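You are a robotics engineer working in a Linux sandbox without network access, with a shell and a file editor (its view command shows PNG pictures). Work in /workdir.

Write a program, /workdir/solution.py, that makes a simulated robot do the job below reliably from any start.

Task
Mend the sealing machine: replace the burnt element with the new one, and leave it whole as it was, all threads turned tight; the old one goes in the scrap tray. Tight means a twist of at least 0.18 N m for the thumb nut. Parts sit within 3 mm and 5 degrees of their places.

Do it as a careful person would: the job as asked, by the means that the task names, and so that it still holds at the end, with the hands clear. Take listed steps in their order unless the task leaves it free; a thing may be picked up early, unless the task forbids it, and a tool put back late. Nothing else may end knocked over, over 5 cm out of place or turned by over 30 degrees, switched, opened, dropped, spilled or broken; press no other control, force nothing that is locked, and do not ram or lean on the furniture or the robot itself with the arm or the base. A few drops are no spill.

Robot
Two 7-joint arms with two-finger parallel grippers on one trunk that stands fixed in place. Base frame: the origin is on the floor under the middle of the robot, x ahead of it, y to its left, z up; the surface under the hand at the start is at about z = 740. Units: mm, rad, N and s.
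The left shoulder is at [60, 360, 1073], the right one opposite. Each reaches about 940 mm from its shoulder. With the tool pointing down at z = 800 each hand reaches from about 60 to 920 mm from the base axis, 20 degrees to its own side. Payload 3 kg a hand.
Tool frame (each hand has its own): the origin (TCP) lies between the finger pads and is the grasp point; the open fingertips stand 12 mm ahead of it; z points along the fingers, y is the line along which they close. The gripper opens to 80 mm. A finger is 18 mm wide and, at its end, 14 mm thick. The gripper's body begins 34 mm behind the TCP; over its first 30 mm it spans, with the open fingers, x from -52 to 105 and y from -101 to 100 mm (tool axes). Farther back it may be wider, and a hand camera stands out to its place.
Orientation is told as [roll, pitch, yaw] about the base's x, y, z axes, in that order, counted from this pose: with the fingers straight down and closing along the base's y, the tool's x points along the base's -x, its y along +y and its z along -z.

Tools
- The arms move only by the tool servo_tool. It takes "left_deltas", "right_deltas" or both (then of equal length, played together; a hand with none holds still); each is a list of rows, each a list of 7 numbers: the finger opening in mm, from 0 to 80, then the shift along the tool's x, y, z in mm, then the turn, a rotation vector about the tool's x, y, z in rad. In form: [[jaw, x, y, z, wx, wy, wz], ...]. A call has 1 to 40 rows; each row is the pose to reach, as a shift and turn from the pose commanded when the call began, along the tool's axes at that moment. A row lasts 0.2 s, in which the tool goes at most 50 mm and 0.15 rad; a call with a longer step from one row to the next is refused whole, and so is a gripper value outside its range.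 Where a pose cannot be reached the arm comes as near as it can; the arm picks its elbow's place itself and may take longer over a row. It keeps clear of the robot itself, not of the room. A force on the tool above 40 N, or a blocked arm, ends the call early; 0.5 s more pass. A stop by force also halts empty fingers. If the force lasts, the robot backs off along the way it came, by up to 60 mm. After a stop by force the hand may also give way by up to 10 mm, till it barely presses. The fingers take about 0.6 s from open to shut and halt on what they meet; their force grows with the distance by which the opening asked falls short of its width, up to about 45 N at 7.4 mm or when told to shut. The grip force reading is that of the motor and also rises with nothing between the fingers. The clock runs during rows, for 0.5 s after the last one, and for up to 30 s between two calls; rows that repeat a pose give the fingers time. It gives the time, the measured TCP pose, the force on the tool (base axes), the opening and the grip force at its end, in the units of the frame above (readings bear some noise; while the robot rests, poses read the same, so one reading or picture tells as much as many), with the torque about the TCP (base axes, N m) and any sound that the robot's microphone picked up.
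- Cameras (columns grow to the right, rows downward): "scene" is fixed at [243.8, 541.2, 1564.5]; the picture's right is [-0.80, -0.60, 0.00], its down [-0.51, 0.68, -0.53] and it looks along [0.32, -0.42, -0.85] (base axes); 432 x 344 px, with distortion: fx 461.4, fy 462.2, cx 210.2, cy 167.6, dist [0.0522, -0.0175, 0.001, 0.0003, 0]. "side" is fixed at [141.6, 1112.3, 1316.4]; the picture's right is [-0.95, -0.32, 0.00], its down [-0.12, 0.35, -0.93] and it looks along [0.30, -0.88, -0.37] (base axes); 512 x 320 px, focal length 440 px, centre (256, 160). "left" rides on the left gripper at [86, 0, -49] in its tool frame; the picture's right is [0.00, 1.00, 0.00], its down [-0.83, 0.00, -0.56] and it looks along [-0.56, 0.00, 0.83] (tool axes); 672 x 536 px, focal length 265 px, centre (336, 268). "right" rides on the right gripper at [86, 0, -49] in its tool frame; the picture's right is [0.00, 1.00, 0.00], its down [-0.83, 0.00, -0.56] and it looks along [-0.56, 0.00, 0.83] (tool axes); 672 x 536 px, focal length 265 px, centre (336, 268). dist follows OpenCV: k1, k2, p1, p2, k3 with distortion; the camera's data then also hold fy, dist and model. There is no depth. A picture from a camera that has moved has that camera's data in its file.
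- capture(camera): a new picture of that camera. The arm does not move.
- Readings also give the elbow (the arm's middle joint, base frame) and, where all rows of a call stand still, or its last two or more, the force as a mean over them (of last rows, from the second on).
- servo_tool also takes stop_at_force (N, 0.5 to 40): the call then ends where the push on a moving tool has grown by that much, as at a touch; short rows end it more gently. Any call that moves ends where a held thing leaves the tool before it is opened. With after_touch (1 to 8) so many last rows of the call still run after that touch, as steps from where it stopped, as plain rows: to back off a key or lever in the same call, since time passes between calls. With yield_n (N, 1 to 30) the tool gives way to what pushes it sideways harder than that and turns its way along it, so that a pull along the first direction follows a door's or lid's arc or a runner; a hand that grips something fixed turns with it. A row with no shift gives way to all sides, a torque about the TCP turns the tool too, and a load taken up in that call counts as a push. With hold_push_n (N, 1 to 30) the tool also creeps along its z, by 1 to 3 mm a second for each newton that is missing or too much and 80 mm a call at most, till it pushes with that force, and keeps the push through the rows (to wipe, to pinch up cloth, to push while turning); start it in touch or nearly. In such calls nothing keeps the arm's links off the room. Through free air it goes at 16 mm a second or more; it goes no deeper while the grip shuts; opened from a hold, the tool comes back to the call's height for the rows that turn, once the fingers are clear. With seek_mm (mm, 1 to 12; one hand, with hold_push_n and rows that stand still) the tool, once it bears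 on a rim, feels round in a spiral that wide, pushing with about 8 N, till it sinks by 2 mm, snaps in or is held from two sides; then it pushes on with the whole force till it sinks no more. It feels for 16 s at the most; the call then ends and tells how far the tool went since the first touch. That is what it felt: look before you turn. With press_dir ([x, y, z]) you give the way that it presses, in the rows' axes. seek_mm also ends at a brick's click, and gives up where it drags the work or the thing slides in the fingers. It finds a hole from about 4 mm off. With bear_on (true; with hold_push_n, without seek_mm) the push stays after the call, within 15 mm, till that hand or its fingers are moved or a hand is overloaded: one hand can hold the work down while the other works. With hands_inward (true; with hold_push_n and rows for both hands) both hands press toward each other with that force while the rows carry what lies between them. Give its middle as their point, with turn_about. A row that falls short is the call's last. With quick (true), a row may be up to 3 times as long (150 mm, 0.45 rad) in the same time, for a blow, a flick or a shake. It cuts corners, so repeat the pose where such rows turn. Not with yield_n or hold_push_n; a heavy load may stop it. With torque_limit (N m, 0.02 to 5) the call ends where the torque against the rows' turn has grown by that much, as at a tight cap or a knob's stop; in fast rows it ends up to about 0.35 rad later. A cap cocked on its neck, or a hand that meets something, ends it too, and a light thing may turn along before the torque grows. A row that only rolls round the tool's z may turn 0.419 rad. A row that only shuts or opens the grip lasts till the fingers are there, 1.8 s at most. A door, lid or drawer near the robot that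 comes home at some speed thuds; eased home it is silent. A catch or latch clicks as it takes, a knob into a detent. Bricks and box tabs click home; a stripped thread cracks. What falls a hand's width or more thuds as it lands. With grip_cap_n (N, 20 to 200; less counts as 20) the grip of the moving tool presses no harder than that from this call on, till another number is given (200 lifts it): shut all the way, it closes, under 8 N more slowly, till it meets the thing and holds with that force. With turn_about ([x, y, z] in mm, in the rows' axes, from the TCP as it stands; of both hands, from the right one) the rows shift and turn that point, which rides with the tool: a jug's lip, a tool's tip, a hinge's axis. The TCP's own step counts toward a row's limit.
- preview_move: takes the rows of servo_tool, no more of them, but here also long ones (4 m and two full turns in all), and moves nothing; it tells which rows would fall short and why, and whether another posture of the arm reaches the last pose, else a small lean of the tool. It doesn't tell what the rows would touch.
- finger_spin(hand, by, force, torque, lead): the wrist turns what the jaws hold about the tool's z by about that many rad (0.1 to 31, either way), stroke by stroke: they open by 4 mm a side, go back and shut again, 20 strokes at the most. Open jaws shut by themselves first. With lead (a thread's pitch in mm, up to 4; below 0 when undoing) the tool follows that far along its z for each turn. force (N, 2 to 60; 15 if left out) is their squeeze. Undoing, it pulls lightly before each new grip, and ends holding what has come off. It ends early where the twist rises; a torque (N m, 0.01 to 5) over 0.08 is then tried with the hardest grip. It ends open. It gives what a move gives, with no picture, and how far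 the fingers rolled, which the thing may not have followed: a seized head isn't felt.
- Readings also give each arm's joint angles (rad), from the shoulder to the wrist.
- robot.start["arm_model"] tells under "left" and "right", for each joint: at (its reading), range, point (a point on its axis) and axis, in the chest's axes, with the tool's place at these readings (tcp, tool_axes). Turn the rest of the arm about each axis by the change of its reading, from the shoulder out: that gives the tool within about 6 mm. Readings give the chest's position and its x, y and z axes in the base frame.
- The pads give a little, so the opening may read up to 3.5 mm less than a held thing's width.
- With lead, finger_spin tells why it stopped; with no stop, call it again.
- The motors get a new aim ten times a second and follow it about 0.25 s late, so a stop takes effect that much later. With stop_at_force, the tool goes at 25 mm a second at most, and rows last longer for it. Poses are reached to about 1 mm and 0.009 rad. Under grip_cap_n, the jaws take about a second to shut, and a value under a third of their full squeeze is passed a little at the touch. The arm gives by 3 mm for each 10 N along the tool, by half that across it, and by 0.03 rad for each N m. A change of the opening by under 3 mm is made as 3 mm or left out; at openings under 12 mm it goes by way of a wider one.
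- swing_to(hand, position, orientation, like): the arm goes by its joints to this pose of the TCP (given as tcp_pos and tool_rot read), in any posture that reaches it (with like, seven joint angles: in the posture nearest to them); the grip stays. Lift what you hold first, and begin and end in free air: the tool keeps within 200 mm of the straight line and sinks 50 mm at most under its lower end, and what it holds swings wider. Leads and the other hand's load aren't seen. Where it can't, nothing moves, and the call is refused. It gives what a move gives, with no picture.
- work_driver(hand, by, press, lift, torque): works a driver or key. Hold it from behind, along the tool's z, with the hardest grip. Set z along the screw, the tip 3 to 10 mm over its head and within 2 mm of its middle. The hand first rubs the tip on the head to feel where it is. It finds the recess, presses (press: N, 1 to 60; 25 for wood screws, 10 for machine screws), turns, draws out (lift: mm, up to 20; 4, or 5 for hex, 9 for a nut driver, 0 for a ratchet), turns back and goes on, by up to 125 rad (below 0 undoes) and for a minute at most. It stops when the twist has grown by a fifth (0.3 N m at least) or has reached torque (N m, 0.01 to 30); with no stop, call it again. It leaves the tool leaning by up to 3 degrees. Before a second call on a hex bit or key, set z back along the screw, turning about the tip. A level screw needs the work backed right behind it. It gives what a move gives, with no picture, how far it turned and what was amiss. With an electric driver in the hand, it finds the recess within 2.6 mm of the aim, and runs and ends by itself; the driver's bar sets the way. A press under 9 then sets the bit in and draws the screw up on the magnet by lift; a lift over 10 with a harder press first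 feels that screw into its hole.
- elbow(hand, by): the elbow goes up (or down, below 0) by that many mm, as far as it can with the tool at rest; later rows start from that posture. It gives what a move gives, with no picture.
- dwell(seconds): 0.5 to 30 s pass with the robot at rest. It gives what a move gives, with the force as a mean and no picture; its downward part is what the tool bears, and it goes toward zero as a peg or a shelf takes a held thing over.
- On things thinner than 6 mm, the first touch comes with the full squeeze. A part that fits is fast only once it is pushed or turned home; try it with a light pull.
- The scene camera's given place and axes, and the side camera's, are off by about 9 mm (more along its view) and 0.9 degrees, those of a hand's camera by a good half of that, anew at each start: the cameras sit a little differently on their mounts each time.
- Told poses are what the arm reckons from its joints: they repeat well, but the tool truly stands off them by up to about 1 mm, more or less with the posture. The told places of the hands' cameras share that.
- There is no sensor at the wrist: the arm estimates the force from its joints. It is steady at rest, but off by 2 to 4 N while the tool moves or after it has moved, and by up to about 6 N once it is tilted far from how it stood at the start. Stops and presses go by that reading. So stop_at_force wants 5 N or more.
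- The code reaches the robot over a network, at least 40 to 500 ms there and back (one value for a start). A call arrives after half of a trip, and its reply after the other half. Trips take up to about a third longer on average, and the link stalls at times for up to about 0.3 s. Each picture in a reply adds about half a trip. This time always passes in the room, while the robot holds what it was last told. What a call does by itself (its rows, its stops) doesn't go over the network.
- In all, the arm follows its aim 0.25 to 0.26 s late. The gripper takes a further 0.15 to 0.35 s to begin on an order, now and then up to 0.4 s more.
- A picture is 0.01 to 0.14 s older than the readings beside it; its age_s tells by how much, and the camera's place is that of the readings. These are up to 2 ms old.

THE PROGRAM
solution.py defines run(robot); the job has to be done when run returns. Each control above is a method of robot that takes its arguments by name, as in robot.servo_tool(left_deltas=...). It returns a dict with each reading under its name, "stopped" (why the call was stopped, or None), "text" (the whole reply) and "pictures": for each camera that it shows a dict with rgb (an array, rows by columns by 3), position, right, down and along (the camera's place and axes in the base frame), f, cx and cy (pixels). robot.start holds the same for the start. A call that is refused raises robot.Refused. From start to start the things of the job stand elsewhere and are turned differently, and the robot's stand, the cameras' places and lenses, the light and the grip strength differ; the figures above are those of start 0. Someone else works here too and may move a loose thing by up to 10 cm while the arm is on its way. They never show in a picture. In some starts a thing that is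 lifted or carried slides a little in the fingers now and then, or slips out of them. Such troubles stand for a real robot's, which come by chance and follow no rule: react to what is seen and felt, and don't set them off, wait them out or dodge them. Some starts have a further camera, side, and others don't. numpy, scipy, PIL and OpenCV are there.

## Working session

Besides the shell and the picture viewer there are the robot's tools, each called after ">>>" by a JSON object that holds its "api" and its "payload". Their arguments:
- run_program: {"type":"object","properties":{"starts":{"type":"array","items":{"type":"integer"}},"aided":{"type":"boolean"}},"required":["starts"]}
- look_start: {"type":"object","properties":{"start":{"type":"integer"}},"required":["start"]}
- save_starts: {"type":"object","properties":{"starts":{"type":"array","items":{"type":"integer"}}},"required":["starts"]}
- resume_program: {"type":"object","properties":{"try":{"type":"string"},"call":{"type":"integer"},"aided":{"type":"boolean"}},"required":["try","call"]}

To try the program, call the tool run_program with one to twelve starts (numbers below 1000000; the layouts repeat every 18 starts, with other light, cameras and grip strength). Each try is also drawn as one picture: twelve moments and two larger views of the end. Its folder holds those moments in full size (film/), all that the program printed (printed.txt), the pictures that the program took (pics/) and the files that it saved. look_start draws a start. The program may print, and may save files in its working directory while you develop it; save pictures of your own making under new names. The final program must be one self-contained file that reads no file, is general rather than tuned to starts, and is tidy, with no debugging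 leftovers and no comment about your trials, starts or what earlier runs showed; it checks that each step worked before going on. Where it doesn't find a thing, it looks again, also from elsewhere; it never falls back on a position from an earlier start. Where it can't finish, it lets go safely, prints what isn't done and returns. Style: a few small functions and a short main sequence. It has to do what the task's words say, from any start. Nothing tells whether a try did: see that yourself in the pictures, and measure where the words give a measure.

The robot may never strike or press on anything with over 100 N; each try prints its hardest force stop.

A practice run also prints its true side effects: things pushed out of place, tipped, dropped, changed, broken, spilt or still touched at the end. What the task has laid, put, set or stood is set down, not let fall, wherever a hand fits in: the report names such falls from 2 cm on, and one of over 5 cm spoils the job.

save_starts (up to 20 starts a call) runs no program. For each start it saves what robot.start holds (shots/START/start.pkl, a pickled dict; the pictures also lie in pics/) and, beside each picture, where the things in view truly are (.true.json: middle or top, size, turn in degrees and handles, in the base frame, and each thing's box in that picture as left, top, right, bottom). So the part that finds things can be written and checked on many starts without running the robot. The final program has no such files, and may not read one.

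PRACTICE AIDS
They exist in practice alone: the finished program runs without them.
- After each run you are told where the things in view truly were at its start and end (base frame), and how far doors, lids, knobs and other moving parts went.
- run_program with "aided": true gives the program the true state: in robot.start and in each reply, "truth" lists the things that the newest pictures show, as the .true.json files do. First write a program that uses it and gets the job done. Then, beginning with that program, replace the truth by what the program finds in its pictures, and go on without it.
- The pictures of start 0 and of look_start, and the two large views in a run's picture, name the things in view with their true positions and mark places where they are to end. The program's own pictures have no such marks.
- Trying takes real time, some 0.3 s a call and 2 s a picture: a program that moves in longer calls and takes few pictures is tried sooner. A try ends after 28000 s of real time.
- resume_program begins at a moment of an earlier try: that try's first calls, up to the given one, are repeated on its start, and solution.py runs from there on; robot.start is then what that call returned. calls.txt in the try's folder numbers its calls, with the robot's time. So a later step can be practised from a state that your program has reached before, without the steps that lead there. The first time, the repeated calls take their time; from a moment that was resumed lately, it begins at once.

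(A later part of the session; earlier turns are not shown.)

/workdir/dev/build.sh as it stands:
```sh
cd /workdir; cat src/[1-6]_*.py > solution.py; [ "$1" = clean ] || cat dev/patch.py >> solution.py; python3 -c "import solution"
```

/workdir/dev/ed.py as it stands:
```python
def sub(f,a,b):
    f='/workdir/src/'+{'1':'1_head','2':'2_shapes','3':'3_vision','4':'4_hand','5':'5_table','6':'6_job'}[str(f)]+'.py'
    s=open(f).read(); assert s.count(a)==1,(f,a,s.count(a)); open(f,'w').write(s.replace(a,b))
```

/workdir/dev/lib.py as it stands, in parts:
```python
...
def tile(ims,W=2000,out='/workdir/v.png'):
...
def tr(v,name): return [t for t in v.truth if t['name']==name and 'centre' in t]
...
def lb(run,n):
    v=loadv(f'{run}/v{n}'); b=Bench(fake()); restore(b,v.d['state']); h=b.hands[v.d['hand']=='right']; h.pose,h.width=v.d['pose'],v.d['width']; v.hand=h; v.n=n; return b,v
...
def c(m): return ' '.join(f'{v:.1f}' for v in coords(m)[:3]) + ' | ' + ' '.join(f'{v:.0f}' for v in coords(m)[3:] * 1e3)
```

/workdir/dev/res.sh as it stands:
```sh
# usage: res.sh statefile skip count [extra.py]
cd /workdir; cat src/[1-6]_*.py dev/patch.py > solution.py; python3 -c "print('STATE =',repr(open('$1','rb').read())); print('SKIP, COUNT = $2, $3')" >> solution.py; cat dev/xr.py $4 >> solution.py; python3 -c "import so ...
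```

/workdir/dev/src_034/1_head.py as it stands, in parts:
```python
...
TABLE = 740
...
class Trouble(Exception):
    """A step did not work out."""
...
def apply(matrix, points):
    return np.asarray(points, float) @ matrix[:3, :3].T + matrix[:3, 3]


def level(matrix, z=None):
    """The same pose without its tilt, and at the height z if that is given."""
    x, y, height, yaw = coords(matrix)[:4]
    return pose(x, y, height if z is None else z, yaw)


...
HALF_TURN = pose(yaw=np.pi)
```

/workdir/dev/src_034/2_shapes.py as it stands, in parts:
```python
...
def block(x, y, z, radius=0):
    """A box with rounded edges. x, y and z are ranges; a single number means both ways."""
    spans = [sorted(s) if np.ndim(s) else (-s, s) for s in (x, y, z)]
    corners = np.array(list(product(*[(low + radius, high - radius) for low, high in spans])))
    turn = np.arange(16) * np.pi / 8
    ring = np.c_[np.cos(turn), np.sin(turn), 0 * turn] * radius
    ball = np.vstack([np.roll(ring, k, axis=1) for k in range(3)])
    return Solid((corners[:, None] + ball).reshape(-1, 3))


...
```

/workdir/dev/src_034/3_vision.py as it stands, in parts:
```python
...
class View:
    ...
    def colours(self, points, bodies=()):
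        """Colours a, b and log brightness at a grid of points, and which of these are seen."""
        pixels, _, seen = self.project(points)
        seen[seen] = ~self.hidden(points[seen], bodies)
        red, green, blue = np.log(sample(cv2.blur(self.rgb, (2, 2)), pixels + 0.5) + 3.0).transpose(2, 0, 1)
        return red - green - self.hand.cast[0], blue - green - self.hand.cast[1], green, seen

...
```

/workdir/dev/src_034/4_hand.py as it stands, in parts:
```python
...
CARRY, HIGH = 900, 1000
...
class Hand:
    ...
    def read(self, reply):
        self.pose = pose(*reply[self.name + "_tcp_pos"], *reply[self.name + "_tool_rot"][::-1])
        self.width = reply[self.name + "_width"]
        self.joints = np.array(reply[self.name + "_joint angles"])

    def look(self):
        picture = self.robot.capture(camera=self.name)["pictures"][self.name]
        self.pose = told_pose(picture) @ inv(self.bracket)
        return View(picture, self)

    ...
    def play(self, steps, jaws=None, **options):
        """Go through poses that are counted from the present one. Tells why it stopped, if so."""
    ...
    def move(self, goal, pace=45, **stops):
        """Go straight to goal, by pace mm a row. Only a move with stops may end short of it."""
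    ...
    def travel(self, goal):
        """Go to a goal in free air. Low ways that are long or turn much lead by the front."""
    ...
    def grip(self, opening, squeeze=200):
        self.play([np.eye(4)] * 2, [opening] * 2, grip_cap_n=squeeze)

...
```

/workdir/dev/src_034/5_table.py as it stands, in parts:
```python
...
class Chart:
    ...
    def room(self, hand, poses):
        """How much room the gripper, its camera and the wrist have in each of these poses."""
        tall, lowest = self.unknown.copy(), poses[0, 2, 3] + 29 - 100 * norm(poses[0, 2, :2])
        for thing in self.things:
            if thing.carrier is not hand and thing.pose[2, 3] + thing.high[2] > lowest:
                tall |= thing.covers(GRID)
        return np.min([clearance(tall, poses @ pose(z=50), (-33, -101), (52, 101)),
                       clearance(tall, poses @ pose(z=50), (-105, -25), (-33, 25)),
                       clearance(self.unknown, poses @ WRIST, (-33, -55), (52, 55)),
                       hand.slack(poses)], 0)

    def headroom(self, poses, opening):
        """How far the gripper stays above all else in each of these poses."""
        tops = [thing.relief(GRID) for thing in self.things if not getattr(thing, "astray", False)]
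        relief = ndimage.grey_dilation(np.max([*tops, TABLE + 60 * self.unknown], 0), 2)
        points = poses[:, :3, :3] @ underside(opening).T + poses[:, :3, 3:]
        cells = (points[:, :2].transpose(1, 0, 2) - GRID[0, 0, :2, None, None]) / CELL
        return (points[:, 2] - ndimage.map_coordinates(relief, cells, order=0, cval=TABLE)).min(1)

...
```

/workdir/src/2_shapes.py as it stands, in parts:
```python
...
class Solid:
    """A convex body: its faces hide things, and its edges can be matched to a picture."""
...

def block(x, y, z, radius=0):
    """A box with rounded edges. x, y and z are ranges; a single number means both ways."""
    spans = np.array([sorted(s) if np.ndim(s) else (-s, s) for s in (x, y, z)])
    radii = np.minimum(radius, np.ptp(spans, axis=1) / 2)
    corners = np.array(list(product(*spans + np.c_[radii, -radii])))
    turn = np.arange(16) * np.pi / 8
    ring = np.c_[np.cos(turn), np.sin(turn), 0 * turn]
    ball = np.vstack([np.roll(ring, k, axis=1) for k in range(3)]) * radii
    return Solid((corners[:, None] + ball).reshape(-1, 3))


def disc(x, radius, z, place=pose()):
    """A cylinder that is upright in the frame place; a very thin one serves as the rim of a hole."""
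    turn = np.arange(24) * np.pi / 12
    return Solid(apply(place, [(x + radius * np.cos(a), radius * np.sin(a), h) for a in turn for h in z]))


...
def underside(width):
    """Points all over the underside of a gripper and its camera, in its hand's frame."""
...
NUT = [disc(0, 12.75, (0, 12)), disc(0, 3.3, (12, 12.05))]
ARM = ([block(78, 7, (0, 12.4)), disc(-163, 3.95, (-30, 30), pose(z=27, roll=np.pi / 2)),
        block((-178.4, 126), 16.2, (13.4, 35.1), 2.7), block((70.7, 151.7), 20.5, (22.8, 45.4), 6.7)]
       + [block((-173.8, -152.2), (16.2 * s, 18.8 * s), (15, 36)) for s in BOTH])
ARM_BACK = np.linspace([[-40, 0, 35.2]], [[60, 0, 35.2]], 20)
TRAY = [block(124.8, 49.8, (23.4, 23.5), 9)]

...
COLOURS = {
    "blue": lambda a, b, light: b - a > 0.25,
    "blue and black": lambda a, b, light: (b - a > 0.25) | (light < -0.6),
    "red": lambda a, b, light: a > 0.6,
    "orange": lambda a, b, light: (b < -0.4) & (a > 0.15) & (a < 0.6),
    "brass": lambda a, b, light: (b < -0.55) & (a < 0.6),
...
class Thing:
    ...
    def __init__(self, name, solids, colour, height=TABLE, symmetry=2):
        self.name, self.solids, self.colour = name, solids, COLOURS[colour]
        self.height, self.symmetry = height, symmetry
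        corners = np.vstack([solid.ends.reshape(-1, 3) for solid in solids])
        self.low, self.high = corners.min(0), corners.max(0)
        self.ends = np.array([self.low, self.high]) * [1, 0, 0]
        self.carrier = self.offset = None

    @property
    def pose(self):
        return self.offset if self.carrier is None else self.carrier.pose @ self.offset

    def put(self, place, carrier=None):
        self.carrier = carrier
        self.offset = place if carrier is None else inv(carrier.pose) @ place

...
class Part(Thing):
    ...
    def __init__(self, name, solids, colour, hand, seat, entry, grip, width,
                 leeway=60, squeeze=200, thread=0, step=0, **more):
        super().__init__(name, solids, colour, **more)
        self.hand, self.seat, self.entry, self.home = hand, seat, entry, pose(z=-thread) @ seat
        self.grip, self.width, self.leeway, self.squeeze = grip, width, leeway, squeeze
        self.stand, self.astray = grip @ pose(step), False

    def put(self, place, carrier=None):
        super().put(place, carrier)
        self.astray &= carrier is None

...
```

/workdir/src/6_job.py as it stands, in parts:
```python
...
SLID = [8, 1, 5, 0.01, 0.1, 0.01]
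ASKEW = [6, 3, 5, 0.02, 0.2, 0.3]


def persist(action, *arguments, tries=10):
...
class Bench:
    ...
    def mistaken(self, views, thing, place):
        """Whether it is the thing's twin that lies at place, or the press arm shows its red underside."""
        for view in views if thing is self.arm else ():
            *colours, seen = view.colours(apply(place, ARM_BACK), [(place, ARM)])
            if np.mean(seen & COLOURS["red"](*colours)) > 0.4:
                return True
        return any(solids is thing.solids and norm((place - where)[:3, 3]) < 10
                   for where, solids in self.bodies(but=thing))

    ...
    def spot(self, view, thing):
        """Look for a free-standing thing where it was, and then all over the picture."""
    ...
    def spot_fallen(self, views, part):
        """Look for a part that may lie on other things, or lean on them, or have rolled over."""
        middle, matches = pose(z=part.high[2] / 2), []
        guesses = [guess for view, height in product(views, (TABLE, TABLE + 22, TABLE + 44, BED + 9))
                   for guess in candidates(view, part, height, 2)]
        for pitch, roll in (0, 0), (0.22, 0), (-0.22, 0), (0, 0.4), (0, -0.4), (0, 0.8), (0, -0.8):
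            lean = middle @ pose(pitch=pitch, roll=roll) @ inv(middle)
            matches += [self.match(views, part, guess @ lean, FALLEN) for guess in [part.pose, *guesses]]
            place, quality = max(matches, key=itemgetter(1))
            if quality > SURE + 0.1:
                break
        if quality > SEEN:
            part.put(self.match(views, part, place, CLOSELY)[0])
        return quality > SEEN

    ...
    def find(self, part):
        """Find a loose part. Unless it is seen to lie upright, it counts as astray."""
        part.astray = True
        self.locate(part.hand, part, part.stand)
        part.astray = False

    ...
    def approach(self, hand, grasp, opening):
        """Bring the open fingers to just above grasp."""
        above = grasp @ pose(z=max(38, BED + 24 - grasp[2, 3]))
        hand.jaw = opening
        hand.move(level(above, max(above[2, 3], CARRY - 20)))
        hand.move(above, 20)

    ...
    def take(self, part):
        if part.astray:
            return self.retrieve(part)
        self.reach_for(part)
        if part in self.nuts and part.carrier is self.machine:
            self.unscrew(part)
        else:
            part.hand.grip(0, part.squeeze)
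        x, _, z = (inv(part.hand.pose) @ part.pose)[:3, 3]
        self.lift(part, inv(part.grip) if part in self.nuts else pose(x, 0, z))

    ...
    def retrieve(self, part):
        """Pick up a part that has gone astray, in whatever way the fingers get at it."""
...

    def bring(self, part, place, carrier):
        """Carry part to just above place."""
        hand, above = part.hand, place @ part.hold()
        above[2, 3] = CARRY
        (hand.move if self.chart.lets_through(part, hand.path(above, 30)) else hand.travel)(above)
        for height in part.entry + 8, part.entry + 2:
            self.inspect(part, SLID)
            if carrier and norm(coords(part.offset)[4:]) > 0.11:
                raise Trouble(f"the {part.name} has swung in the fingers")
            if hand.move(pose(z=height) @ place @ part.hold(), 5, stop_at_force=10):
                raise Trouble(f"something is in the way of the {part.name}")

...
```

```bash
cd /workdir; cat > /tmp/e.py <<'E'
exec(open('/workdir/dev/ed.py').read())
sub(2,'''    spans = np.array([sorted(s) if np.ndim(s) else (-s, s) for s in (x, y, z)])
    radii = np.minimum(radius, np.ptp(spans, axis=1) / 2)
    corners = np.array(list(product(*spans + np.c_[radii, -radii])))
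    turn = np.arange(16) * np.pi / 8
    ring = np.c_[np.cos(turn), np.sin(turn), 0 * turn]
    ball = np.vstack([np.roll(ring, k, axis=1) for k in range(3)]) * radii
''','''    spans = [sorted(s) if np.ndim(s) else (-s, s) for s in (x, y, z)]
    corners = np.array(list(product(*[(low + radius, high - radius) for low, high in spans])))
    ball = np.vstack([np.roll(circle(radius, 16), k, axis=1) for k in range(3)])
''')
sub(2,'''def block(x, y, z, radius=0):''','''def circle(radius, count):
    turn = np.arange(count) * 2 * np.pi / count
    return radius * np.c_[np.cos(turn), np.sin(turn), 0 * turn]


def block(x, y, z, radius=0):''')
sub(2,'''    turn = np.arange(24) * np.pi / 12
    return Solid(apply(place, [(x + radius * np.cos(a), radius * np.sin(a), h) for a in turn for h in z]))
''','''    return Solid(apply(place, [point + (x, 0, h) for point in circle(radius, 24) for h in z]))
''')
sub(2,"TRAY = [block(124.8, 49.8, (23.4, 23.5), 9)]","TRAY = [Solid([corner + point for corner in product((-115.8, 115.8), (-40.8, 40.8), (23.45, 23.5))\n               for point in circle(9, 16)])]")
E
python3 /tmp/e.py; sh dev/build.sh; cat > /tmp/a.py <<'E'
import os; os.environ['OMP_NUM_THREADS']='1'; os.environ['OPENBLAS_NUM_THREADS']='1'
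exec(open('/workdir/dev/lib.py').read())
import re
R=[]
for d in sorted(glob.glob('/workdir/runs/03[24]_*')+glob.glob('/workdir/runs/026_*')):
    run=d.split('/')[-1]; L=open(d+'/log.txt').read()
    for n in sorted({int(m) for m in re.findall(r'FIT v(\d+) scrap tray s',L)})[:2]:
        b,v=lb(run,n); t=[t for t in (v.truth or []) if t['name']=='scrap tray' and 'centre' in t]
        if not t: continue
        ok=b.spot(v,b.tray)
        if not ok: print('miss',run,n); continue
        e=(inv(b.tray.pose)@np.r_[t[0]['centre'],1])[:2]; R.append(e)
        if abs(e).max()>4: print(run,n,e)
print(len(R),np.abs(R).max(0))
E
python3 /tmp/a.py
```

```text
034_start39 10 [-4.08 -0.38]
35 [4.08 2.88]
```

```bash
cd /workdir; cat dev/mv.py; python3 dev/mv.py 'runs/0[23]*' 2>&1 | tail -60
```

```text
# list jumps of loose parts between consecutive views while not held
import sys,glob,pickle,re,os,numpy as np
for d in sorted(glob.glob('/workdir/runs/'+sys.argv[1])):
    if not os.path.exists(d+'/log.txt'): continue
    n=1; last={}
    while os.path.exists(f'{d}/v{n}.pkl'):
        v=pickle.load(open(f'{d}/v{n}.pkl','rb')); st=v.get('state')
        if not st: break
        names=['sealing machine','scrap tray','spares rest','press arm','thumb nut','thumb nut','clamp frame','tape cover','burnt element','new element']
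        for k,(name,(car,off)) in enumerate(zip(names,st['things'])):
            ts=[t for t in v['truth'] or [] if t['name']==name and 'centre' in t]
            if car is not None or off is None or (k>2 and st.get('astray',[0]*9)[k-3] and k not in last): last.pop(k,None); continue
            if name=='thumb nut': ts=[t for t in ts if np.hypot(*(np.array(t['centre'][:2])-np.array(off)[:2,3]))<120 and t['centre'][2]<800]
            if not ts: continue
            t=ts[0]
            if k in last and np.linalg.norm(np.subtract(t['centre'],last[k][1]['centre']))>12:
                a=last[k][1]; print(d.split('/')[-1],name,f'v{last[k][0]}->v{n}',a['centre'],a['yaw'],a['tilt'],'->',t['centre'],t['yaw'],t['tilt'],'hand',v['pose'][:3,3].round())
            last[k]=(n,t)
        n+=1
```

```bash
cd /workdir; python3 dev/mv.py '0[123]*' 2>&1 | cut -c1-190 | tail -60
```

```text
022_start0 press arm v91->v92 [649.0, -395.0, 763.0] 179.0 0 -> [650.0, -411.0, 761.0] 178.0 51 hand [ 387. -341. 1110.]
022_start5 thumb nut v70->v71 [407.0, 438.0, 746.0] 173.0 0 -> [352.0, 492.0, 746.0] 159.0 0 hand [407. 438. 754.]
022_start7 thumb nut v84->v85 [813.0, -260.0, 746.0] 72.0 0 -> [836.0, -355.0, 746.0] 70.0 0 hand [ 811. -258.  755.]
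023_start10 press arm v82->v83 [620.0, -449.0, 763.0] -159.0 0 -> [599.0, -484.0, 760.0] -161.0 178 hand [ 628. -446.  797.]
024_start16 press arm v93->v94 [720.0, -390.0, 763.0] -170.0 0 -> [659.0, -409.0, 763.0] -170.0 0 hand [ 729. -389.  765.]
026_start21 press arm v108->v109 [585.0, -401.0, 763.0] -180.0 0 -> [587.0, -430.0, 761.0] 179.0 51 hand [ 386. -340. 1110.]
026_start26 burnt element v52->v53 [457.0, -435.0, 744.0] -51.0 0 -> [518.0, -477.0, 744.0] -50.0 0 hand [ 456. -435.  761.]
026_start26 tape cover v83->v84 [406.0, 240.0, 746.0] -79.0 0 -> [436.0, 165.0, 746.0] -94.0 0 hand [ 386.  340. 1110.]
032_start22 press arm v53->v54 [662.0, -391.0, 763.0] 165.0 0 -> [667.0, -351.0, 761.0] -173.0 51 hand [ 386. -340. 1110.]
032_start23 clamp frame v93->v94 [815.0, 378.0, 747.0] -66.0 1 -> [455.0, 332.0, 758.0] -43.0 13 hand [ 385.  340. 1110.]
032_start25 new element v80->v81 [541.0, 326.0, 760.0] -4.0 0 -> [550.0, 184.0, 744.0] 27.0 0 hand [ 385.  340. 1110.]
032_start25 press arm v151->v152 [621.0, -375.0, 763.0] -159.0 0 -> [566.0, -337.0, 761.0] -157.0 51 hand [ 386. -340. 1110.]
032_start29 sealing machine v25->v26 [477.0, 47.0, 795.0] -101.0 0 -> [478.0, 54.0, 837.0] -101.0 17 hand [507. 178. 904.]
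032_start29 sealing machine v26->v27 [478.0, 54.0, 837.0] -101.0 17 -> [404.0, -414.0, 795.0] -106.0 0 hand [ 386. -340. 1110.]
032_start29 scrap tray v25->v27 [515.0, -300.0, 752.0] -108.0 0 -> [534.0, -471.0, 752.0] -39.0 0 hand [ 386. -340. 1110.]
032_start29 sealing machine v30->v31 [404.0, -414.0, 795.0] -106.0 0 -> [413.0, -405.0, 795.0] -109.0 0 hand [ 386. -340. 1110.]
032_start29 sealing machine v34->v35 [413.0, -405.0, 795.0] -109.0 0 -> [414.0, -395.0, 839.0] -108.0 17 hand [ 459. -276.  904.]
032_start29 sealing machine v35->v36 [414.0, -395.0, 839.0] -108.0 17 -> [428.0, -364.0, 795.0] -109.0 0 hand [ 386. -340. 1110.]
032_start29 sealing machine v39->v40 [428.0, -364.0, 795.0] -109.0 0 -> [429.0, -356.0, 840.0] -109.0 18 hand [ 477. -236.  904.]
032_start29 sealing machine v40->v41 [429.0, -356.0, 840.0] -109.0 18 -> [531.0, -253.0, 795.0] -126.0 0 hand [ 386. -340. 1110.]
032_start29 sealing machine v44->v45 [531.0, -253.0, 795.0] -126.0 0 -> [534.0, -246.0, 837.0] -125.0 16 hand [ 613. -145.  899.]
032_start29 sealing machine v45->v46 [534.0, -246.0, 837.0] -125.0 16 -> [358.0, -310.0, 832.0] -95.0 16 hand [ 373. -179.  898.]
032_start29 sealing machine v46->v47 [358.0, -310.0, 832.0] -95.0 16 -> [366.0, -303.0, 795.0] -96.0 0 hand [ 386. -340. 1110.]
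032_start29 sealing machine v50->v51 [366.0, -303.0, 795.0] -96.0 0 -> [364.0, -294.0, 839.0] -97.0 18 hand [ 384. -167.  905.]
032_start29 sealing machine v51->v52 [364.0, -294.0, 839.0] -97.0 18 -> [453.0, -260.0, 795.0] -126.0 0 hand [ 386. -339. 1110.]
032_start30 new element v70->v71 [599.0, 348.0, 760.0] 14.0 0 -> [600.0, 328.0, 760.0] 2.0 0 hand [ 386.  340. 1110.]
034_start35 clamp frame v72->v73 [450.0, 607.0, 745.0] -75.0 0 -> [397.0, 609.0, 745.0] -77.0 0 hand [444. 633. 822.]
034_start37 press arm v106->v107 [568.0, -467.0, 763.0] 179.0 0 -> [568.0, -454.0, 763.0] -173.0 0 hand [ 386. -341. 1110.]
034_start38 press arm v123->v124 [678.0, -404.0, 763.0] -177.0 0 -> [645.0, -362.0, 760.0] -177.0 178 hand [ 686. -404.  822.]
034_start39 tape cover v65->v66 [468.0, 169.0, 746.0] -141.0 0 -> [424.0, 119.0, 746.0] -141.0 0 hand [468. 168. 765.]
034_start41 tape cover v65->v66 [366.0, 517.0, 746.0] 21.0 0 -> [362.0, 584.0, 746.0] 17.0 0 hand [367. 517. 757.]
034_start43 clamp frame v73->v74 [455.0, 530.0, 745.0] -68.0 0 -> [441.0, 590.0, 745.0] -68.0 0 hand [445. 555. 754.]
```

```bash
cd /workdir; ls runs/034_start38/s*.pkl | tr '\n' ' '; grep -n "^== \|^!!\|^LOOK v12[0-9]" runs/034_start38/log.txt | sed -n '30,75p' | cut -c1-150; cat dev/xr.py dev/xf.py
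```

```text
runs/034_start38/s111.pkl runs/034_start38/s155.pkl runs/034_start38/s194.pkl runs/034_start38/s229.pkl runs/034_start38/s266.pkl runs/034_start38/s27.pkl runs/034_start38/s289.pkl runs/034_start38/s328.pkl runs/034_start38/s372.pkl runs/034_start38/s412.pkl runs/034_start38/s458.pkl runs/034_start38/s504.pkl runs/034_start38/s538.pkl runs/034_start38/s563.pkl runs/034_start38/s577.pkl runs/034_start38/s589.pkl runs/034_start38/s602.pkl runs/034_start38/s637.pkl runs/034_start38/s658.pkl runs/034_start38/s66.pkl runs/034_start38/s682.pkl runs/034_start38/s704.pkl runs/034_start38/s726.pkl runs/034_start38/s748.pkl 718:== refit clamp frame c372 t871 cpu93
730:== take clamp frame c379 t886 cpu94
751:== set_down clamp frame c394 t914 cpu95
779:== refit thumb nut c412 t943 cpu98
791:== take thumb nut c419 t957 cpu99
811:== set_down thumb nut c433 t982 cpu100
846:== refit thumb nut c458 t1097 cpu101
872:== take thumb nut c465 t1111 cpu107
893:== set_down thumb nut c480 t1140 cpu107
946:== tighten thumb nut c504 t1256 cpu114
1004:== tighten thumb nut c538 t1345 cpu120
1039:== refit press arm c563 t1402 cpu121
1118:!! TROUBLE refit the machine is not seen clearly
1120:== refit press arm c577 t1433 cpu139
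1180:LOOK v120 c589 right 497.2 -90.5 900.0 | 1015 -1 1
1197:!! TROUBLE refit the machine is not seen clearly
1199:== refit press arm c589 t1462 cpu155
1202:LOOK v121 c592 right 385.8 -339.5 1110.4 | -2 -0 2
1205:LOOK v122 c595 right 540.0 -19.6 900.0 | 1006 -1 -3
1224:== take press arm c595 t1474 cpu161
1228:LOOK v123 c599 right 686.5 -404.1 900.4 | 65 1 -2
1233:LOOK v124 c602 right 686.4 -403.8 822.1 | 65 -3 4
1236:!! TROUBLE take the press arm is not where it was
1238:!! TROUBLE refit the press arm is not where it was
1240:== refit press arm c602 t1489 cpu161
1245:LOOK v125 c607 right 386.3 -340.2 1109.8 | 2 3 2
1248:LOOK v126 c610 right 540.3 -20.6 899.1 | 1009 3 -9
1267:== take press arm c610 t1502 cpu166
1271:LOOK v127 c614 right 686.4 -404.0 900.2 | 64 1 -0
1282:LOOK v128 c617 right 386.0 -340.2 1110.3 | 2 -2 2
1293:LOOK v129 c620 right 625.9 -357.1 901.2 | -3098 5 -4
1329:== set_down press arm c633 t1550 cpu172
1338:!! TROUBLE set_down the press arm has swung in the fingers
1340:!! TROUBLE refit the press arm has swung in the fingers
1342:== refit press arm c637 t1558 cpu172
1343:== park press arm c637 t1558 cpu172
1344:== set_down press arm c637 t1558 cpu173
1379:!! TROUBLE park the press arm is not where it was
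1381:!! TROUBLE refit the press arm is not where it was
1383:== refit press arm c658 t1599 cpu175
1384:== park press arm c658 t1599 cpu175
1442:!! TROUBLE park the press arm is not to be seen
1444:!! TROUBLE refit the press arm is not to be seen
1446:== refit press arm c682 t1658 cpu254
1447:== park press arm c682 t1658 cpu254
1503:!! TROUBLE park the press arm is not to be seen

# resume from a saved state: skip SKIP steps, do COUNT steps
def _restore(b):
    st=pickle.loads(STATE); _st['bench']=b
    who={'left':b.hands[0],'right':b.hands[1],'machine':b.machine,None:None}
    for t,(c,o) in zip(_all(b),st['things']): t.carrier=who[c]; t.offset=None if o is None else np.array(o)
    for h,(m,c,br,j) in zip(b.hands,st['hands']): h.mount,h.cast,h.bracket,h.jaw=np.array(m),np.array(c),np.array(br),j
    for p,a in zip(b.parts,st.get('astray',[False]*9)): p.astray=a
    for h,f in zip(b.hands,st.get('front',[[480,300,900],[480,-250,900]])): h.front=np.array(f)
    if any(p.astray for p in b.parts):
        h=[p.hand for p in b.parts if p.astray][0]; b.withdraw(); b.chart=Chart(h.look(),b.known())
Bench.survey=_restore
_persist=persist; _k=[0]
def persist(action,*a,**k):
    if action.__name__ in ('park','scrap','refit','tighten'):
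        _k[0]+=1
        if not SKIP<_k[0]<=SKIP+COUNT: return
    return _persist(action,*a,**k)
_run2=run
def run(robot):
    robot.start['pictures']={h:dict(position=[0,0,0],right=[1,0,0],down=[0,1,0],along=[0,0,1]) for h in ('left','right')}
    _run2(robot)
_sf=Bench.spot_fallen
def spot_fallen(self,views,part):
    t0=time.process_time(); r=_sf(self,views,part)
    ts=[t for t in (_st['truth'] or []) if t['name']==part.name and 'centre' in t]
    _log('## FALLEN',r,part.name,f'v{views[0].n}',_c(part.pose@pose(*(part.low+part.high)/2)),'true',[(t['centre'],t['yaw'],t['tilt']) for t in ts],f'{time.process_time()-t0:.0f}s'); return r
Bench.spot_fallen=spot_fallen
```

```bash
cd /workdir; cat > /tmp/e.py <<'E'
exec(open('/workdir/dev/ed.py').read())
sub(2,'''ARM = ([block(78, 7, (0, 12.4)), disc(-163, 3.95, (-30, 30), pose(z=27, roll=np.pi / 2)),
''','''PIN, PIN_TO_TIP = pose(-163, 0, 27), 315
ARM = ([block(78, 7, (0, 12.4)), disc(0, 3.95, (-30, 30), PIN @ pose(roll=np.pi / 2)),
''')
sub(2,'''ARM_BACK = np.linspace([[-40, 0, 35.2]], [[60, 0, 35.2]], 20)
''','''ARM_BACK = np.linspace([[-170, 0, 35.2]], [[65, 0, 35.2]], 30)
ARM_PAD = np.linspace([[-70, 0, -0.1]], [[70, 0, -0.1]], 30)
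''')
sub(6,'''        """Whether it is the thing's twin that lies at place, or the press arm shows its red underside."""
        for view in views if thing is self.arm else ():
            *colours, seen = view.colours(apply(place, ARM_BACK), [(place, ARM)])
            if np.mean(seen & COLOURS["red"](*colours)) > 0.4:
                return True
''','''        """Whether it is the thing's twin that lies at place, or the press arm the other way up.

        The press arm has much the same outline both ways, but only its pad is red.
        """
        upturned = place[2, 2] < 0
        for view in views if thing is self.arm else ():
            *colours, seen = view.colours(apply(place, ARM_PAD if upturned else ARM_BACK), [(place, ARM)])
            if np.mean(seen & (COLOURS["red"](*colours) != upturned)) > 0.2:
                return True
''')
sub(6,'''        for pitch, roll in (0, 0), (0.22, 0), (-0.22, 0), (0, 0.4), (0, -0.4), (0, 0.8), (0, -0.8):
''','''        for pitch, roll in LEANS + [(0, np.pi)] * (part is self.arm):
''')
sub(6,'''ASKEW = [6, 3, 5, 0.02, 0.2, 0.3]
''','''ASKEW = [6, 3, 5, 0.02, 0.2, 0.3]
LEANS = [(0, 0), (0.22, 0), (-0.22, 0), (0, 0.4), (0, -0.4), (0, 0.8), (0, -0.8)]
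''')
sub(6,'''        if part.astray:
            return self.retrieve(part)
''','''        if part.pose[2, 2] < 0:
            self.turn_over(part)
            raise Trouble(f"the {part.name} was upside down")
        if part.astray:
            return self.retrieve(part)
''')
sub(6,'''    def bring(self, part, place, carrier):''','''    def turn_over(self, arm):
        """Lift the press arm by the ends of its pin till it hangs, and lay it down the other way."""
        hand, pin = arm.hand, level(arm.pose @ PIN, TABLE)
        turns = np.array([np.eye(4), HALF_TURN])
        room = self.chart.room(hand, pin @ pose(z=14) @ turns)
        turn = turns[room.argmax()]

        def at(x, z, pitch=0):
            return pin @ pose(x, 0, z, 0, pitch) @ turn

        hand.travel(level(at(0, 0), CARRY))
        self.approach(hand, at(0, 14), 76)
        hand.move(at(0, 14), 3, stop_at_force=8)
        hand.grip(0, 20)
        if abs(hand.width - 59) > 4:
            raise Trouble("the fingers missed the pin of the press arm")
        hand.move(at(0, 60), 8)
        hand.move(at(40, PIN_TO_TIP + 20), 15)
        hand.look()
        hand.move(at(40, PIN_TO_TIP + 20, 0.4), 15)
        hand.look()
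        hand.move(at(80, PIN_TO_TIP - 30, 0.4), 3, stop_at_force=6)
        hand.look()
        angles = np.linspace(0.2, 1.4, 36)
        arc = [at(min(80 + PIN_TO_TIP * np.sin(a), 340), PIN_TO_TIP * np.cos(a), 0.4 - a / 3.5) for a in angles]
        hand.play(inv(hand.pose) @ arc)
        hand.move(at(340, 25), 2, stop_at_force=6)
        hand.grip(76)
        arm.put(level(pin @ pose(340, yaw=np.pi) @ inv(PIN), TABLE))

    def bring(self, part, place, carrier):''')
E
python3 /tmp/e.py; sh dev/build.sh; cat > /tmp/a.py <<'E'
exec(open('/workdir/dev/lib.py').read())
import time
b,v=lb('034_start38',128); print(c(b.arm.pose)); print(b.spot(v,b.arm), c(b.arm.pose))
b,v=lb('034_start38',127); print(b.spot(v,b.arm), c(b.arm.pose))
b,v=lb('034_start38',129); print(b.spot(v,b.arm), c(b.arm.pose))
b,v=lb('034_start38',127); vs=[lb('034_start38',n)[1] for n in (127,128,129)]
t=time.time(); print(b.spot_fallen(vs,b.arm), c(b.arm.pose),time.time()-t, tr(vs[1],'press arm'))
E
python3 /tmp/a.py
```

```text
690.8 -403.9 739.9 | 65 -0 -0
False 690.8 -403.9 739.9 | 65 -0 -0
False 690.8 -403.9 739.9 | 65 -0 -0
False 622.2 -355.7 739.9 | -3099 -2 0
True 656.8 -361.2 782.5 | 56 -45 3135 96.22550320625305 [{'name': 'press arm', 'centre': [645.0, -362.0, 760.0], 'size': [330.0, 60.0, 46.0], 'yaw': -177.0, 'tilt': 178, 'foot_top_z': [730.0, 789.0]}]
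```

```bash
cd /workdir; sh dev/res.sh runs/034_start38/s602.pkl 13 1 dev/xf.py; sed -n '600,604p' runs/034_start38/calls.txt | cut -c1-150
```

```text
600 1487.3 s servo_tool
601 1488.9 s servo_tool
602 1489.0 s capture
603 1491.4 s servo_tool
604 1493.3 s servo_tool
```

>>> {"api": "resume_program", "payload": {"try": "034_start38", "call": 602, "aided": true}}

```text
start 38: the program ran to its end; ended at 1611 s after 53 calls; force stops 0; side effects: none; picture: runs/035_start38/film.png
truly, at the start (base frame, mm): sealing machine middle [572.0, 37.0, 795.0], turned -122.0 degrees; new element middle [579.0, 363.0, 760.0], turned 27.0 degrees; tape cover middle [587.0, 51.0, 804.0], turned -122.0 degrees; clamp frame middle [587.0, 51.0, 805.0], turned -122.0 degrees; press arm middle [581.0, 40.0, 834.0], turned -122.0 degrees; thumb nut middle [649.0, 150.0, 809.0], turned -122.0 degrees; thumb nut middle [526.0, -48.0, 809.0], turned -122.0 degrees; burnt element middle [587.0, 51.0, 802.0], turned -122.0 degrees; scrap tray top [656.0, -251.0, 744.0], turned 87.0 degrees; scrap tray middle [656.0, -251.0, 752.0], turned -93.0 degrees; spares rest middle [579.0, 363.0, 748.0], turned -63.0 degrees; leaflet middle [904.0, 43.0, 873.0], turned -83.0 degrees
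truly, at the end (base frame, mm): sealing machine middle [571.0, 38.0, 795.0], turned -122.0 degrees; new element middle [587.0, 51.0, 802.0], turned -122.0 degrees; tape cover middle [587.0, 51.0, 804.0], turned -122.0 degrees; clamp frame middle [588.0, 52.0, 805.0], turned -122.0 degrees; press arm middle [710.0, -360.0, 763.0], turned 3.0 degrees; thumb nut middle [649.0, 150.0, 809.0], turned 31.0 degrees; thumb nut middle [524.0, -47.0, 808.0], turned -81.0 degrees; burnt element middle [670.0, -253.0, 748.0], turned 177.0 degrees; scrap tray top [656.0, -251.0, 744.0], turned 87.0 degrees; spares rest middle [579.0, 363.0, 748.0], turned -63.0 degrees
Trying again: the press arm is not to be seen.
Stopped: row 1 steps farther than a row can; nothing moved. Not done: refit the press arm
```

```bash
cd /workdir; tail -45 runs/035_start38/log.txt | cut -c1-210; ls runs/035_start38 | tr '\n' ' '
```

```text
   FIT v8 press arm s20 q0.42 at 711.2 -226.9 739.8 | -53 -0 -2  d 10.5 8.1 -0.2 | -11 -0 -2
   FIT v8 press arm s20 q0.07 at 690.8 -399.6 739.8 | 30 -1 -0  d 0.3 3.4 -0.1 | -46 -1 -0
!! TROUBLE take the press arm is not to be seen
   -> take None 690.8 -403.9 739.9 | 65 -0 -0
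!! TROUBLE refit the press arm is not to be seen
   -> refit None 690.8 -403.9 739.9 | 65 -0 -0
== refit press arm c22 t1516 cpu13
== park press arm c22 t1516 cpu13
  c23 t1531 r swing [385.6, -340.5, 1109.9] j3 0.01 ey -366 
LOOK v9 c24 right 385.5 -340.5 1110.6 | -1 -3 4
  c25 t1534 r swing [551.4, -249.7, 900.1] j3 -0.003 ey -332 
  c26 t1536 r n7  [681.2, -386.7, 950.3] [-1.068, -0.002, 0.002] w 80.0 F [-2.6, 1.1, 1.3] Tz -0.09 j3 -0.096 ey -359 
LOOK v10 c27 right 681.2 -387.4 950.4 | -1070 -3 2
  c28 t1538 r n7  [550.2, -248.9, 900.5] [-1.068, -0.004, 0.002] w 80.0 F [-2.9, 0.5, 0.3] Tz -0.06 j3 -0.009 ey -332 
  c29 t1540 r n10  [551.2, -249.9, 899.9] [-0.068, -0.002, 0.002] w 80.0 F [-2.3, 0.0, 1.0] Tz -0.02 j3 0.075 ey -336 
  c30 t1542 r n7  [670.8, -403.2, 948.7] [-0.066, 0.007, -0.003] w 80.0 F [-2.2, 1.4, 1.0] Tz 0.01 j3 -0.031 ey -370 
LOOK v11 c31 right 671.0 -403.3 949.0 | -68 7 -3
  c32 t1544 r n7  [551.3, -249.2, 900.1] [-0.066, 0.007, -0.003] w 80.0 F [-1.8, 0.7, 1.1] Tz 0.06 j3 0.072 ey -335 
  c33 t1547 r n10  [551.0, -249.7, 899.9] [0.923, 0.0, -0.003] w 80.0 F [-1.4, 1.3, -0.5] Tz -0.03 j3 0.157 ey -339 
  c34 t1549 r n7  [680.0, -420.2, 949.4] [0.934, 0.0, 0.0] w 80.0 F [-2.4, 0.8, 0.6] Tz 0.03 j3 0.042 ey -382 
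LOOK v12 c35 right 679.3 -419.6 949.8 | 933 0 -0
   FIT v10 press arm s3 q0.68 at 656.3 -361.7 783.7 | 56 -45 3134  d -0.0 0.0 -0.0 | -0 0 -0
## FALLEN True press arm v10 644.0 -362.5 760.5 | 56 -45 3134 true [([645.0, -362.0, 760.0], -177.0, 178)] 101s
== take press arm c35 t1549 cpu116
  c36 t1581 r n7  [551.4, -249.9, 901.1] [0.934, 0.0, 0.0] w 80.0 F [-1.1, -0.4, 0.3] Tz -0.07 j3 0.159 ey -340 
  c37 t1583 r n9  [551.3, -250.1, 899.5] [0.058, -0.002, 0.0] w 80.0 F [-1.3, 0.0, 1.7] Tz -0.04 j3 0.084 ey -336 
  c38 t1585 r n5  [494.2, -371.0, 899.8] [0.059, -0.002, 0.0] w 80.0 F [-3.1, 0.1, 0.4] Tz 0.11 j3 -0.024 ey -362 
  c39 t1586 r n3  [494.8, -370.5, 879.6] [0.05, 0.005, 0.005] w 75.9 F [-3.9, -0.3, 0.6] Tz 0.15 j3 -0.024 ey -362 
  c40 t1588 r n5  [494.8, -371.4, 822.3] [0.058, -0.002, 0.0] w 75.9 F [-4.0, -0.3, 0.2] Tz 0.07 j3 -0.021 ey -362 
  c41 t1593 r n25 {'stop_at_force': 8} [495.2, -371.2, 753.9] [0.058, -0.002, 0.0] w 75.9 F [-3.4, -1.5, 1.7] Tz 0.08 j3 -0.009 ey -363 
  c42 t1595 r n2 {'grip_cap_n': 20} [495.2, -371.1, 753.8] [0.059, -0.004, 0.0] w 59.8 F [-3.5, -1.6, 1.8] Tz 0.04 j3 -0.007 ey -363 
  c43 t1597 r n8  [494.7, -370.9, 800.2] [0.051, 0.0, 0.0] w 59.8 F [-2.0, -0.6, -2.5] Tz 0.01 j3 -0.019 ey -362 
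  c44 t1602 r n21  [536.3, -367.6, 1074.7] [0.058, 0.002, 0.0] w 59.8 F [-0.6, -1.9, -1.2] Tz -0.04 j3 -0.021 ey -362 
LOOK v13 c45 right 536.5 -367.5 1075.0 | 58 0 -0
  c46 t1604 r n5  [534.4, -369.1, 1075.2] [0.056, 0.407, -0.002] w 59.8 F [-2.2, 2.3, -3.5] Tz 0.14 j3 -0.014 ey -361 
LOOK v14 c47 right 534.2 -368.9 1075.2 | 55 407 -3
  c48 t1606 r n24 {'stop_at_force': 6} [548.0, -368.5, 1060.0] [0.056, 0.405, -0.002] w 59.8 F [-1.4, -0.6, -0.9] Tz 0.05 j3 -0.014 ey -360 X stopped in row 9 (right hand): the force on the tool changed by as m
LOOK v15 c49 right 547.8 -368.5 1059.9 | 55 405 -2
   -> take None 656.3 -361.7 783.7 | 56 -45 3134
   -> park None 656.3 -361.7 783.7 | 56 -45 3134
   -> refit None 656.3 -361.7 783.7 | 56 -45 3134
  c50 t1608 r n2 {'grip_cap_n': 200} [547.3, -367.9, 1059.4] [0.056, 0.405, -0.002] w 67.9 F [-1.1, -0.7, 0.5] Tz 0.01 j3 -0.014 ey -360 
  c51 t1610 r swing [385.9, -340.4, 1110.4] j3 0.024 ey -363 
  c52 t1611 r n2 {'grip_cap_n': 200} [386.1, -340.4, 1110.3] [0.002, 0.002, -0.002] w 79.8 F [-0.3, -1.4, 0.8] Tz -0.08 j3 0.024 ey -363 
END 1611.3 52 115.74518804
calls.txt film film.png log.txt pics printed.txt s22.pkl s5.pkl solution.py v1.pkl v10.pkl v11.pkl v12.pkl v13.pkl v14.pkl v15.pkl v2.pkl v3.pkl v4.pkl v5.pkl v6.pkl v7.pkl v8.pkl v9.pkl 
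```

```bash
cd /workdir; cat > /tmp/b.py <<'E'
exec(open('/workdir/dev/lib.py').read())
ims=[]
for n in 13,14,15:
    b,v=lb('035_start38',n); print(n,c(v.hand.pose),tr(v,'press arm')); ims.append(np.ascontiguousarray(v.rgb[::-1,::-1,::-1]))
tile(ims,W=2100)
E
python3 /tmp/b.py
```

```text
13 536.5 -367.5 1075.0 | 58 0 -0 [{'name': 'press arm', 'centre': [536.0, -368.0, 920.0], 'size': [330.0, 60.0, 46.0], 'yaw': 3.0, 'tilt': 88, 'foot_top_z': [754.0, 1085.0]}]
14 534.2 -368.9 1075.2 | 55 407 -3 [{'name': 'press arm', 'centre': [530.0, -370.0, 920.0], 'size': [330.0, 60.0, 46.0], 'yaw': 5.0, 'tilt': 87, 'foot_top_z': [754.0, 1086.0]}]
15 547.8 -368.5 1059.9 | 55 405 -2 [{'name': 'press arm', 'centre': [543.0, -369.0, 905.0], 'size': [330.0, 60.0, 46.0], 'yaw': 4.0, 'tilt': 87, 'foot_top_z': [739.0, 1071.0]}]
```

View /workdir/v.png

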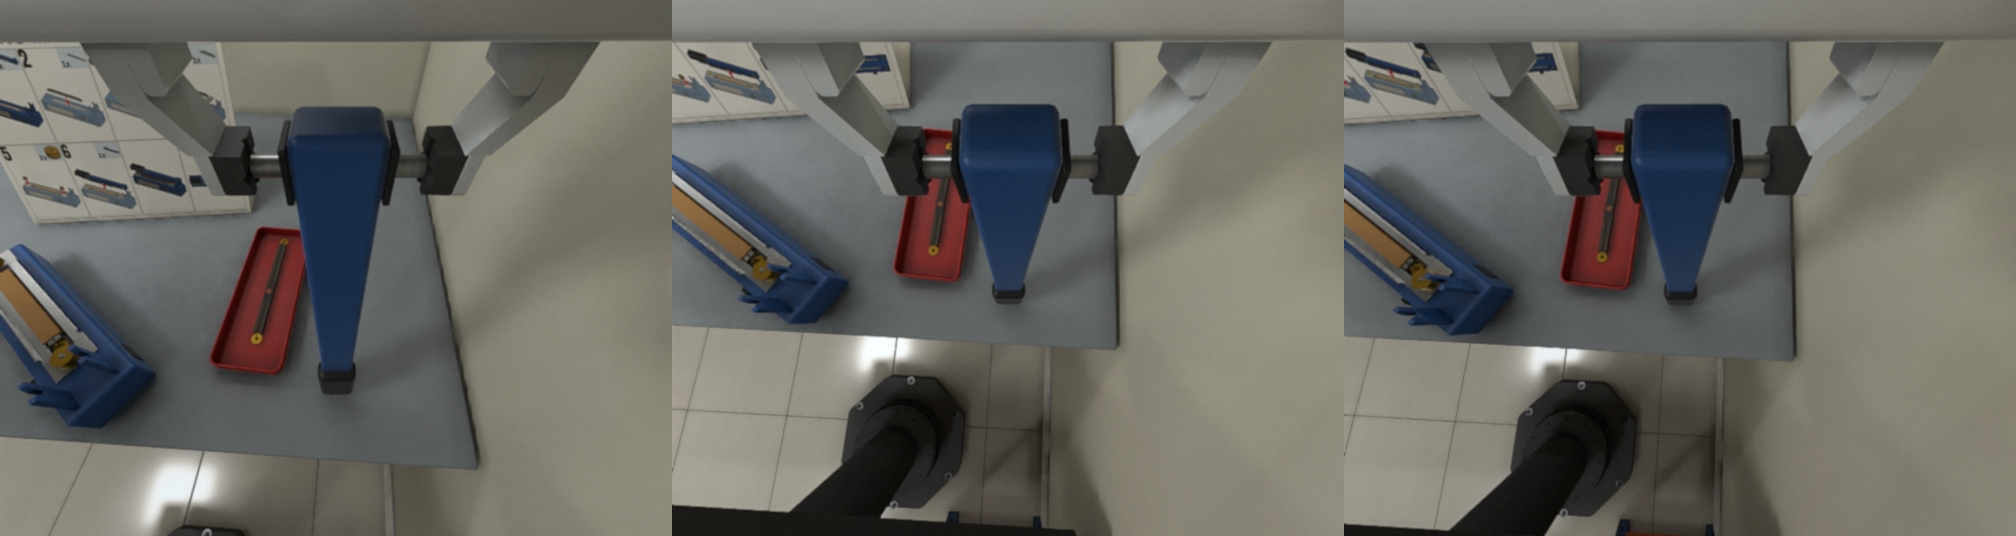

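```bash
cd /workdir; cat > /tmp/e.py <<'E'
exec(open('/workdir/dev/ed.py').read())
s=open('/workdir/src/6_job.py').read()
a=s.index('    def turn_over'); b=s.index('    def bring')
sub(6,s[a:b],'''    def turn_over(self, arm):
        """Lift the press arm by the ends of its pin till it hangs, and lay it down the other way."""
        hand, pin = arm.hand, level(arm.pose @ PIN, TABLE)
        way = np.array([pin @ pose(x, 0, z) for x, z in SOMERSAULT])
        first, *way, last = max(way, way @ HALF_TURN, key=lambda w: self.chart.room(hand, w).min())
        hand.travel(level(first, CARRY))
        self.approach(hand, first, 76)
        hand.move(first, 3, stop_at_force=8)
        hand.grip(0, 20)
        if abs(hand.width - 59) > 4:
            raise Trouble(f"the fingers missed the pin of the {arm.name}")
        for place in way:
            hand.move(place, 10)
        hand.move(last, 2, stop_at_force=6)
        hand.grip(76)
        arm.put(level(pin @ pose(SOMERSAULT[-1][0], yaw=np.pi) @ inv(PIN), TABLE))
        self.find(arm)

''')
sub(6,'''            raise Trouble(f"the {part.name} was upside down")
''','')
sub(6,'''(0, 0.8), (0, -0.8)]
''','''(0, 0.8), (0, -0.8)]
SOMERSAULT = [(0, 14), (0, 60), (40, 327), (210, 301), (305, 252), (350, 185), (320, 48), (320, 25)]
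''')
sub(2,"PIN, PIN_TO_TIP = pose(-163, 0, 27), 315","PIN = pose(-163, 0, 27)")
sub(2,'''        self.carrier = self.offset = None
''','''        self.carrier, self.offset, self.astray = None, None, False
''')
sub(2,"self.stand, self.astray = grip @ pose(step), False","self.stand = grip @ pose(step)")
sub(5,'''for thing in self.things if not getattr(thing, "astray", False)]''','''for thing in self.things if not thing.astray]''')
sub(5,'''            if thing.carrier is not hand and thing.pose[2, 3] + thing.high[2] > lowest:''','''            if thing.carrier is not hand and not thing.astray and thing.pose[2, 3] + thing.high[2] > lowest:''')
E
python3 /tmp/e.py && sh dev/res.sh runs/034_start38/s602.pkl 13 1 dev/xf.py && echo ok
```

```text
ok
```

>>> {"api": "resume_program", "payload": {"try": "034_start38", "call": 602, "aided": true}}

```text
start 38: the program ran to its end; ended at 1781 s after 130 calls; force stops 0; side effects: none; picture: runs/036_start38/film.png
truly, at the start (base frame, mm): sealing machine middle [572.0, 37.0, 795.0], turned -122.0 degrees; new element middle [579.0, 363.0, 760.0], turned 27.0 degrees; tape cover middle [587.0, 51.0, 804.0], turned -122.0 degrees; clamp frame middle [587.0, 51.0, 805.0], turned -122.0 degrees; press arm middle [581.0, 40.0, 834.0], turned -122.0 degrees; thumb nut middle [649.0, 150.0, 809.0], turned -122.0 degrees; thumb nut middle [526.0, -48.0, 809.0], turned -122.0 degrees; burnt element middle [587.0, 51.0, 802.0], turned -122.0 degrees; scrap tray top [656.0, -251.0, 744.0], turned 87.0 degrees; scrap tray middle [656.0, -251.0, 752.0], turned -93.0 degrees; spares rest middle [579.0, 363.0, 748.0], turned -63.0 degrees; leaflet middle [904.0, 43.0, 873.0], turned -83.0 degrees
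truly, at the end (base frame, mm): sealing machine middle [571.0, 38.0, 795.0], turned -122.0 degrees; new element middle [587.0, 51.0, 802.0], turned -122.0 degrees; tape cover middle [587.0, 51.0, 804.0], turned -122.0 degrees; clamp frame middle [588.0, 52.0, 805.0], turned -122.0 degrees; press arm middle [579.0, 40.0, 834.0], turned -122.0 degrees; thumb nut middle [649.0, 150.0, 809.0], turned 31.0 degrees; thumb nut middle [524.0, -47.0, 808.0], turned -81.0 degrees; burnt element middle [670.0, -253.0, 748.0], turned 177.0 degrees; scrap tray top [656.0, -251.0, 744.0], turned 87.0 degrees; spares rest middle [579.0, 363.0, 748.0], turned -63.0 degrees
Trying again: the press arm is not to be seen.
```

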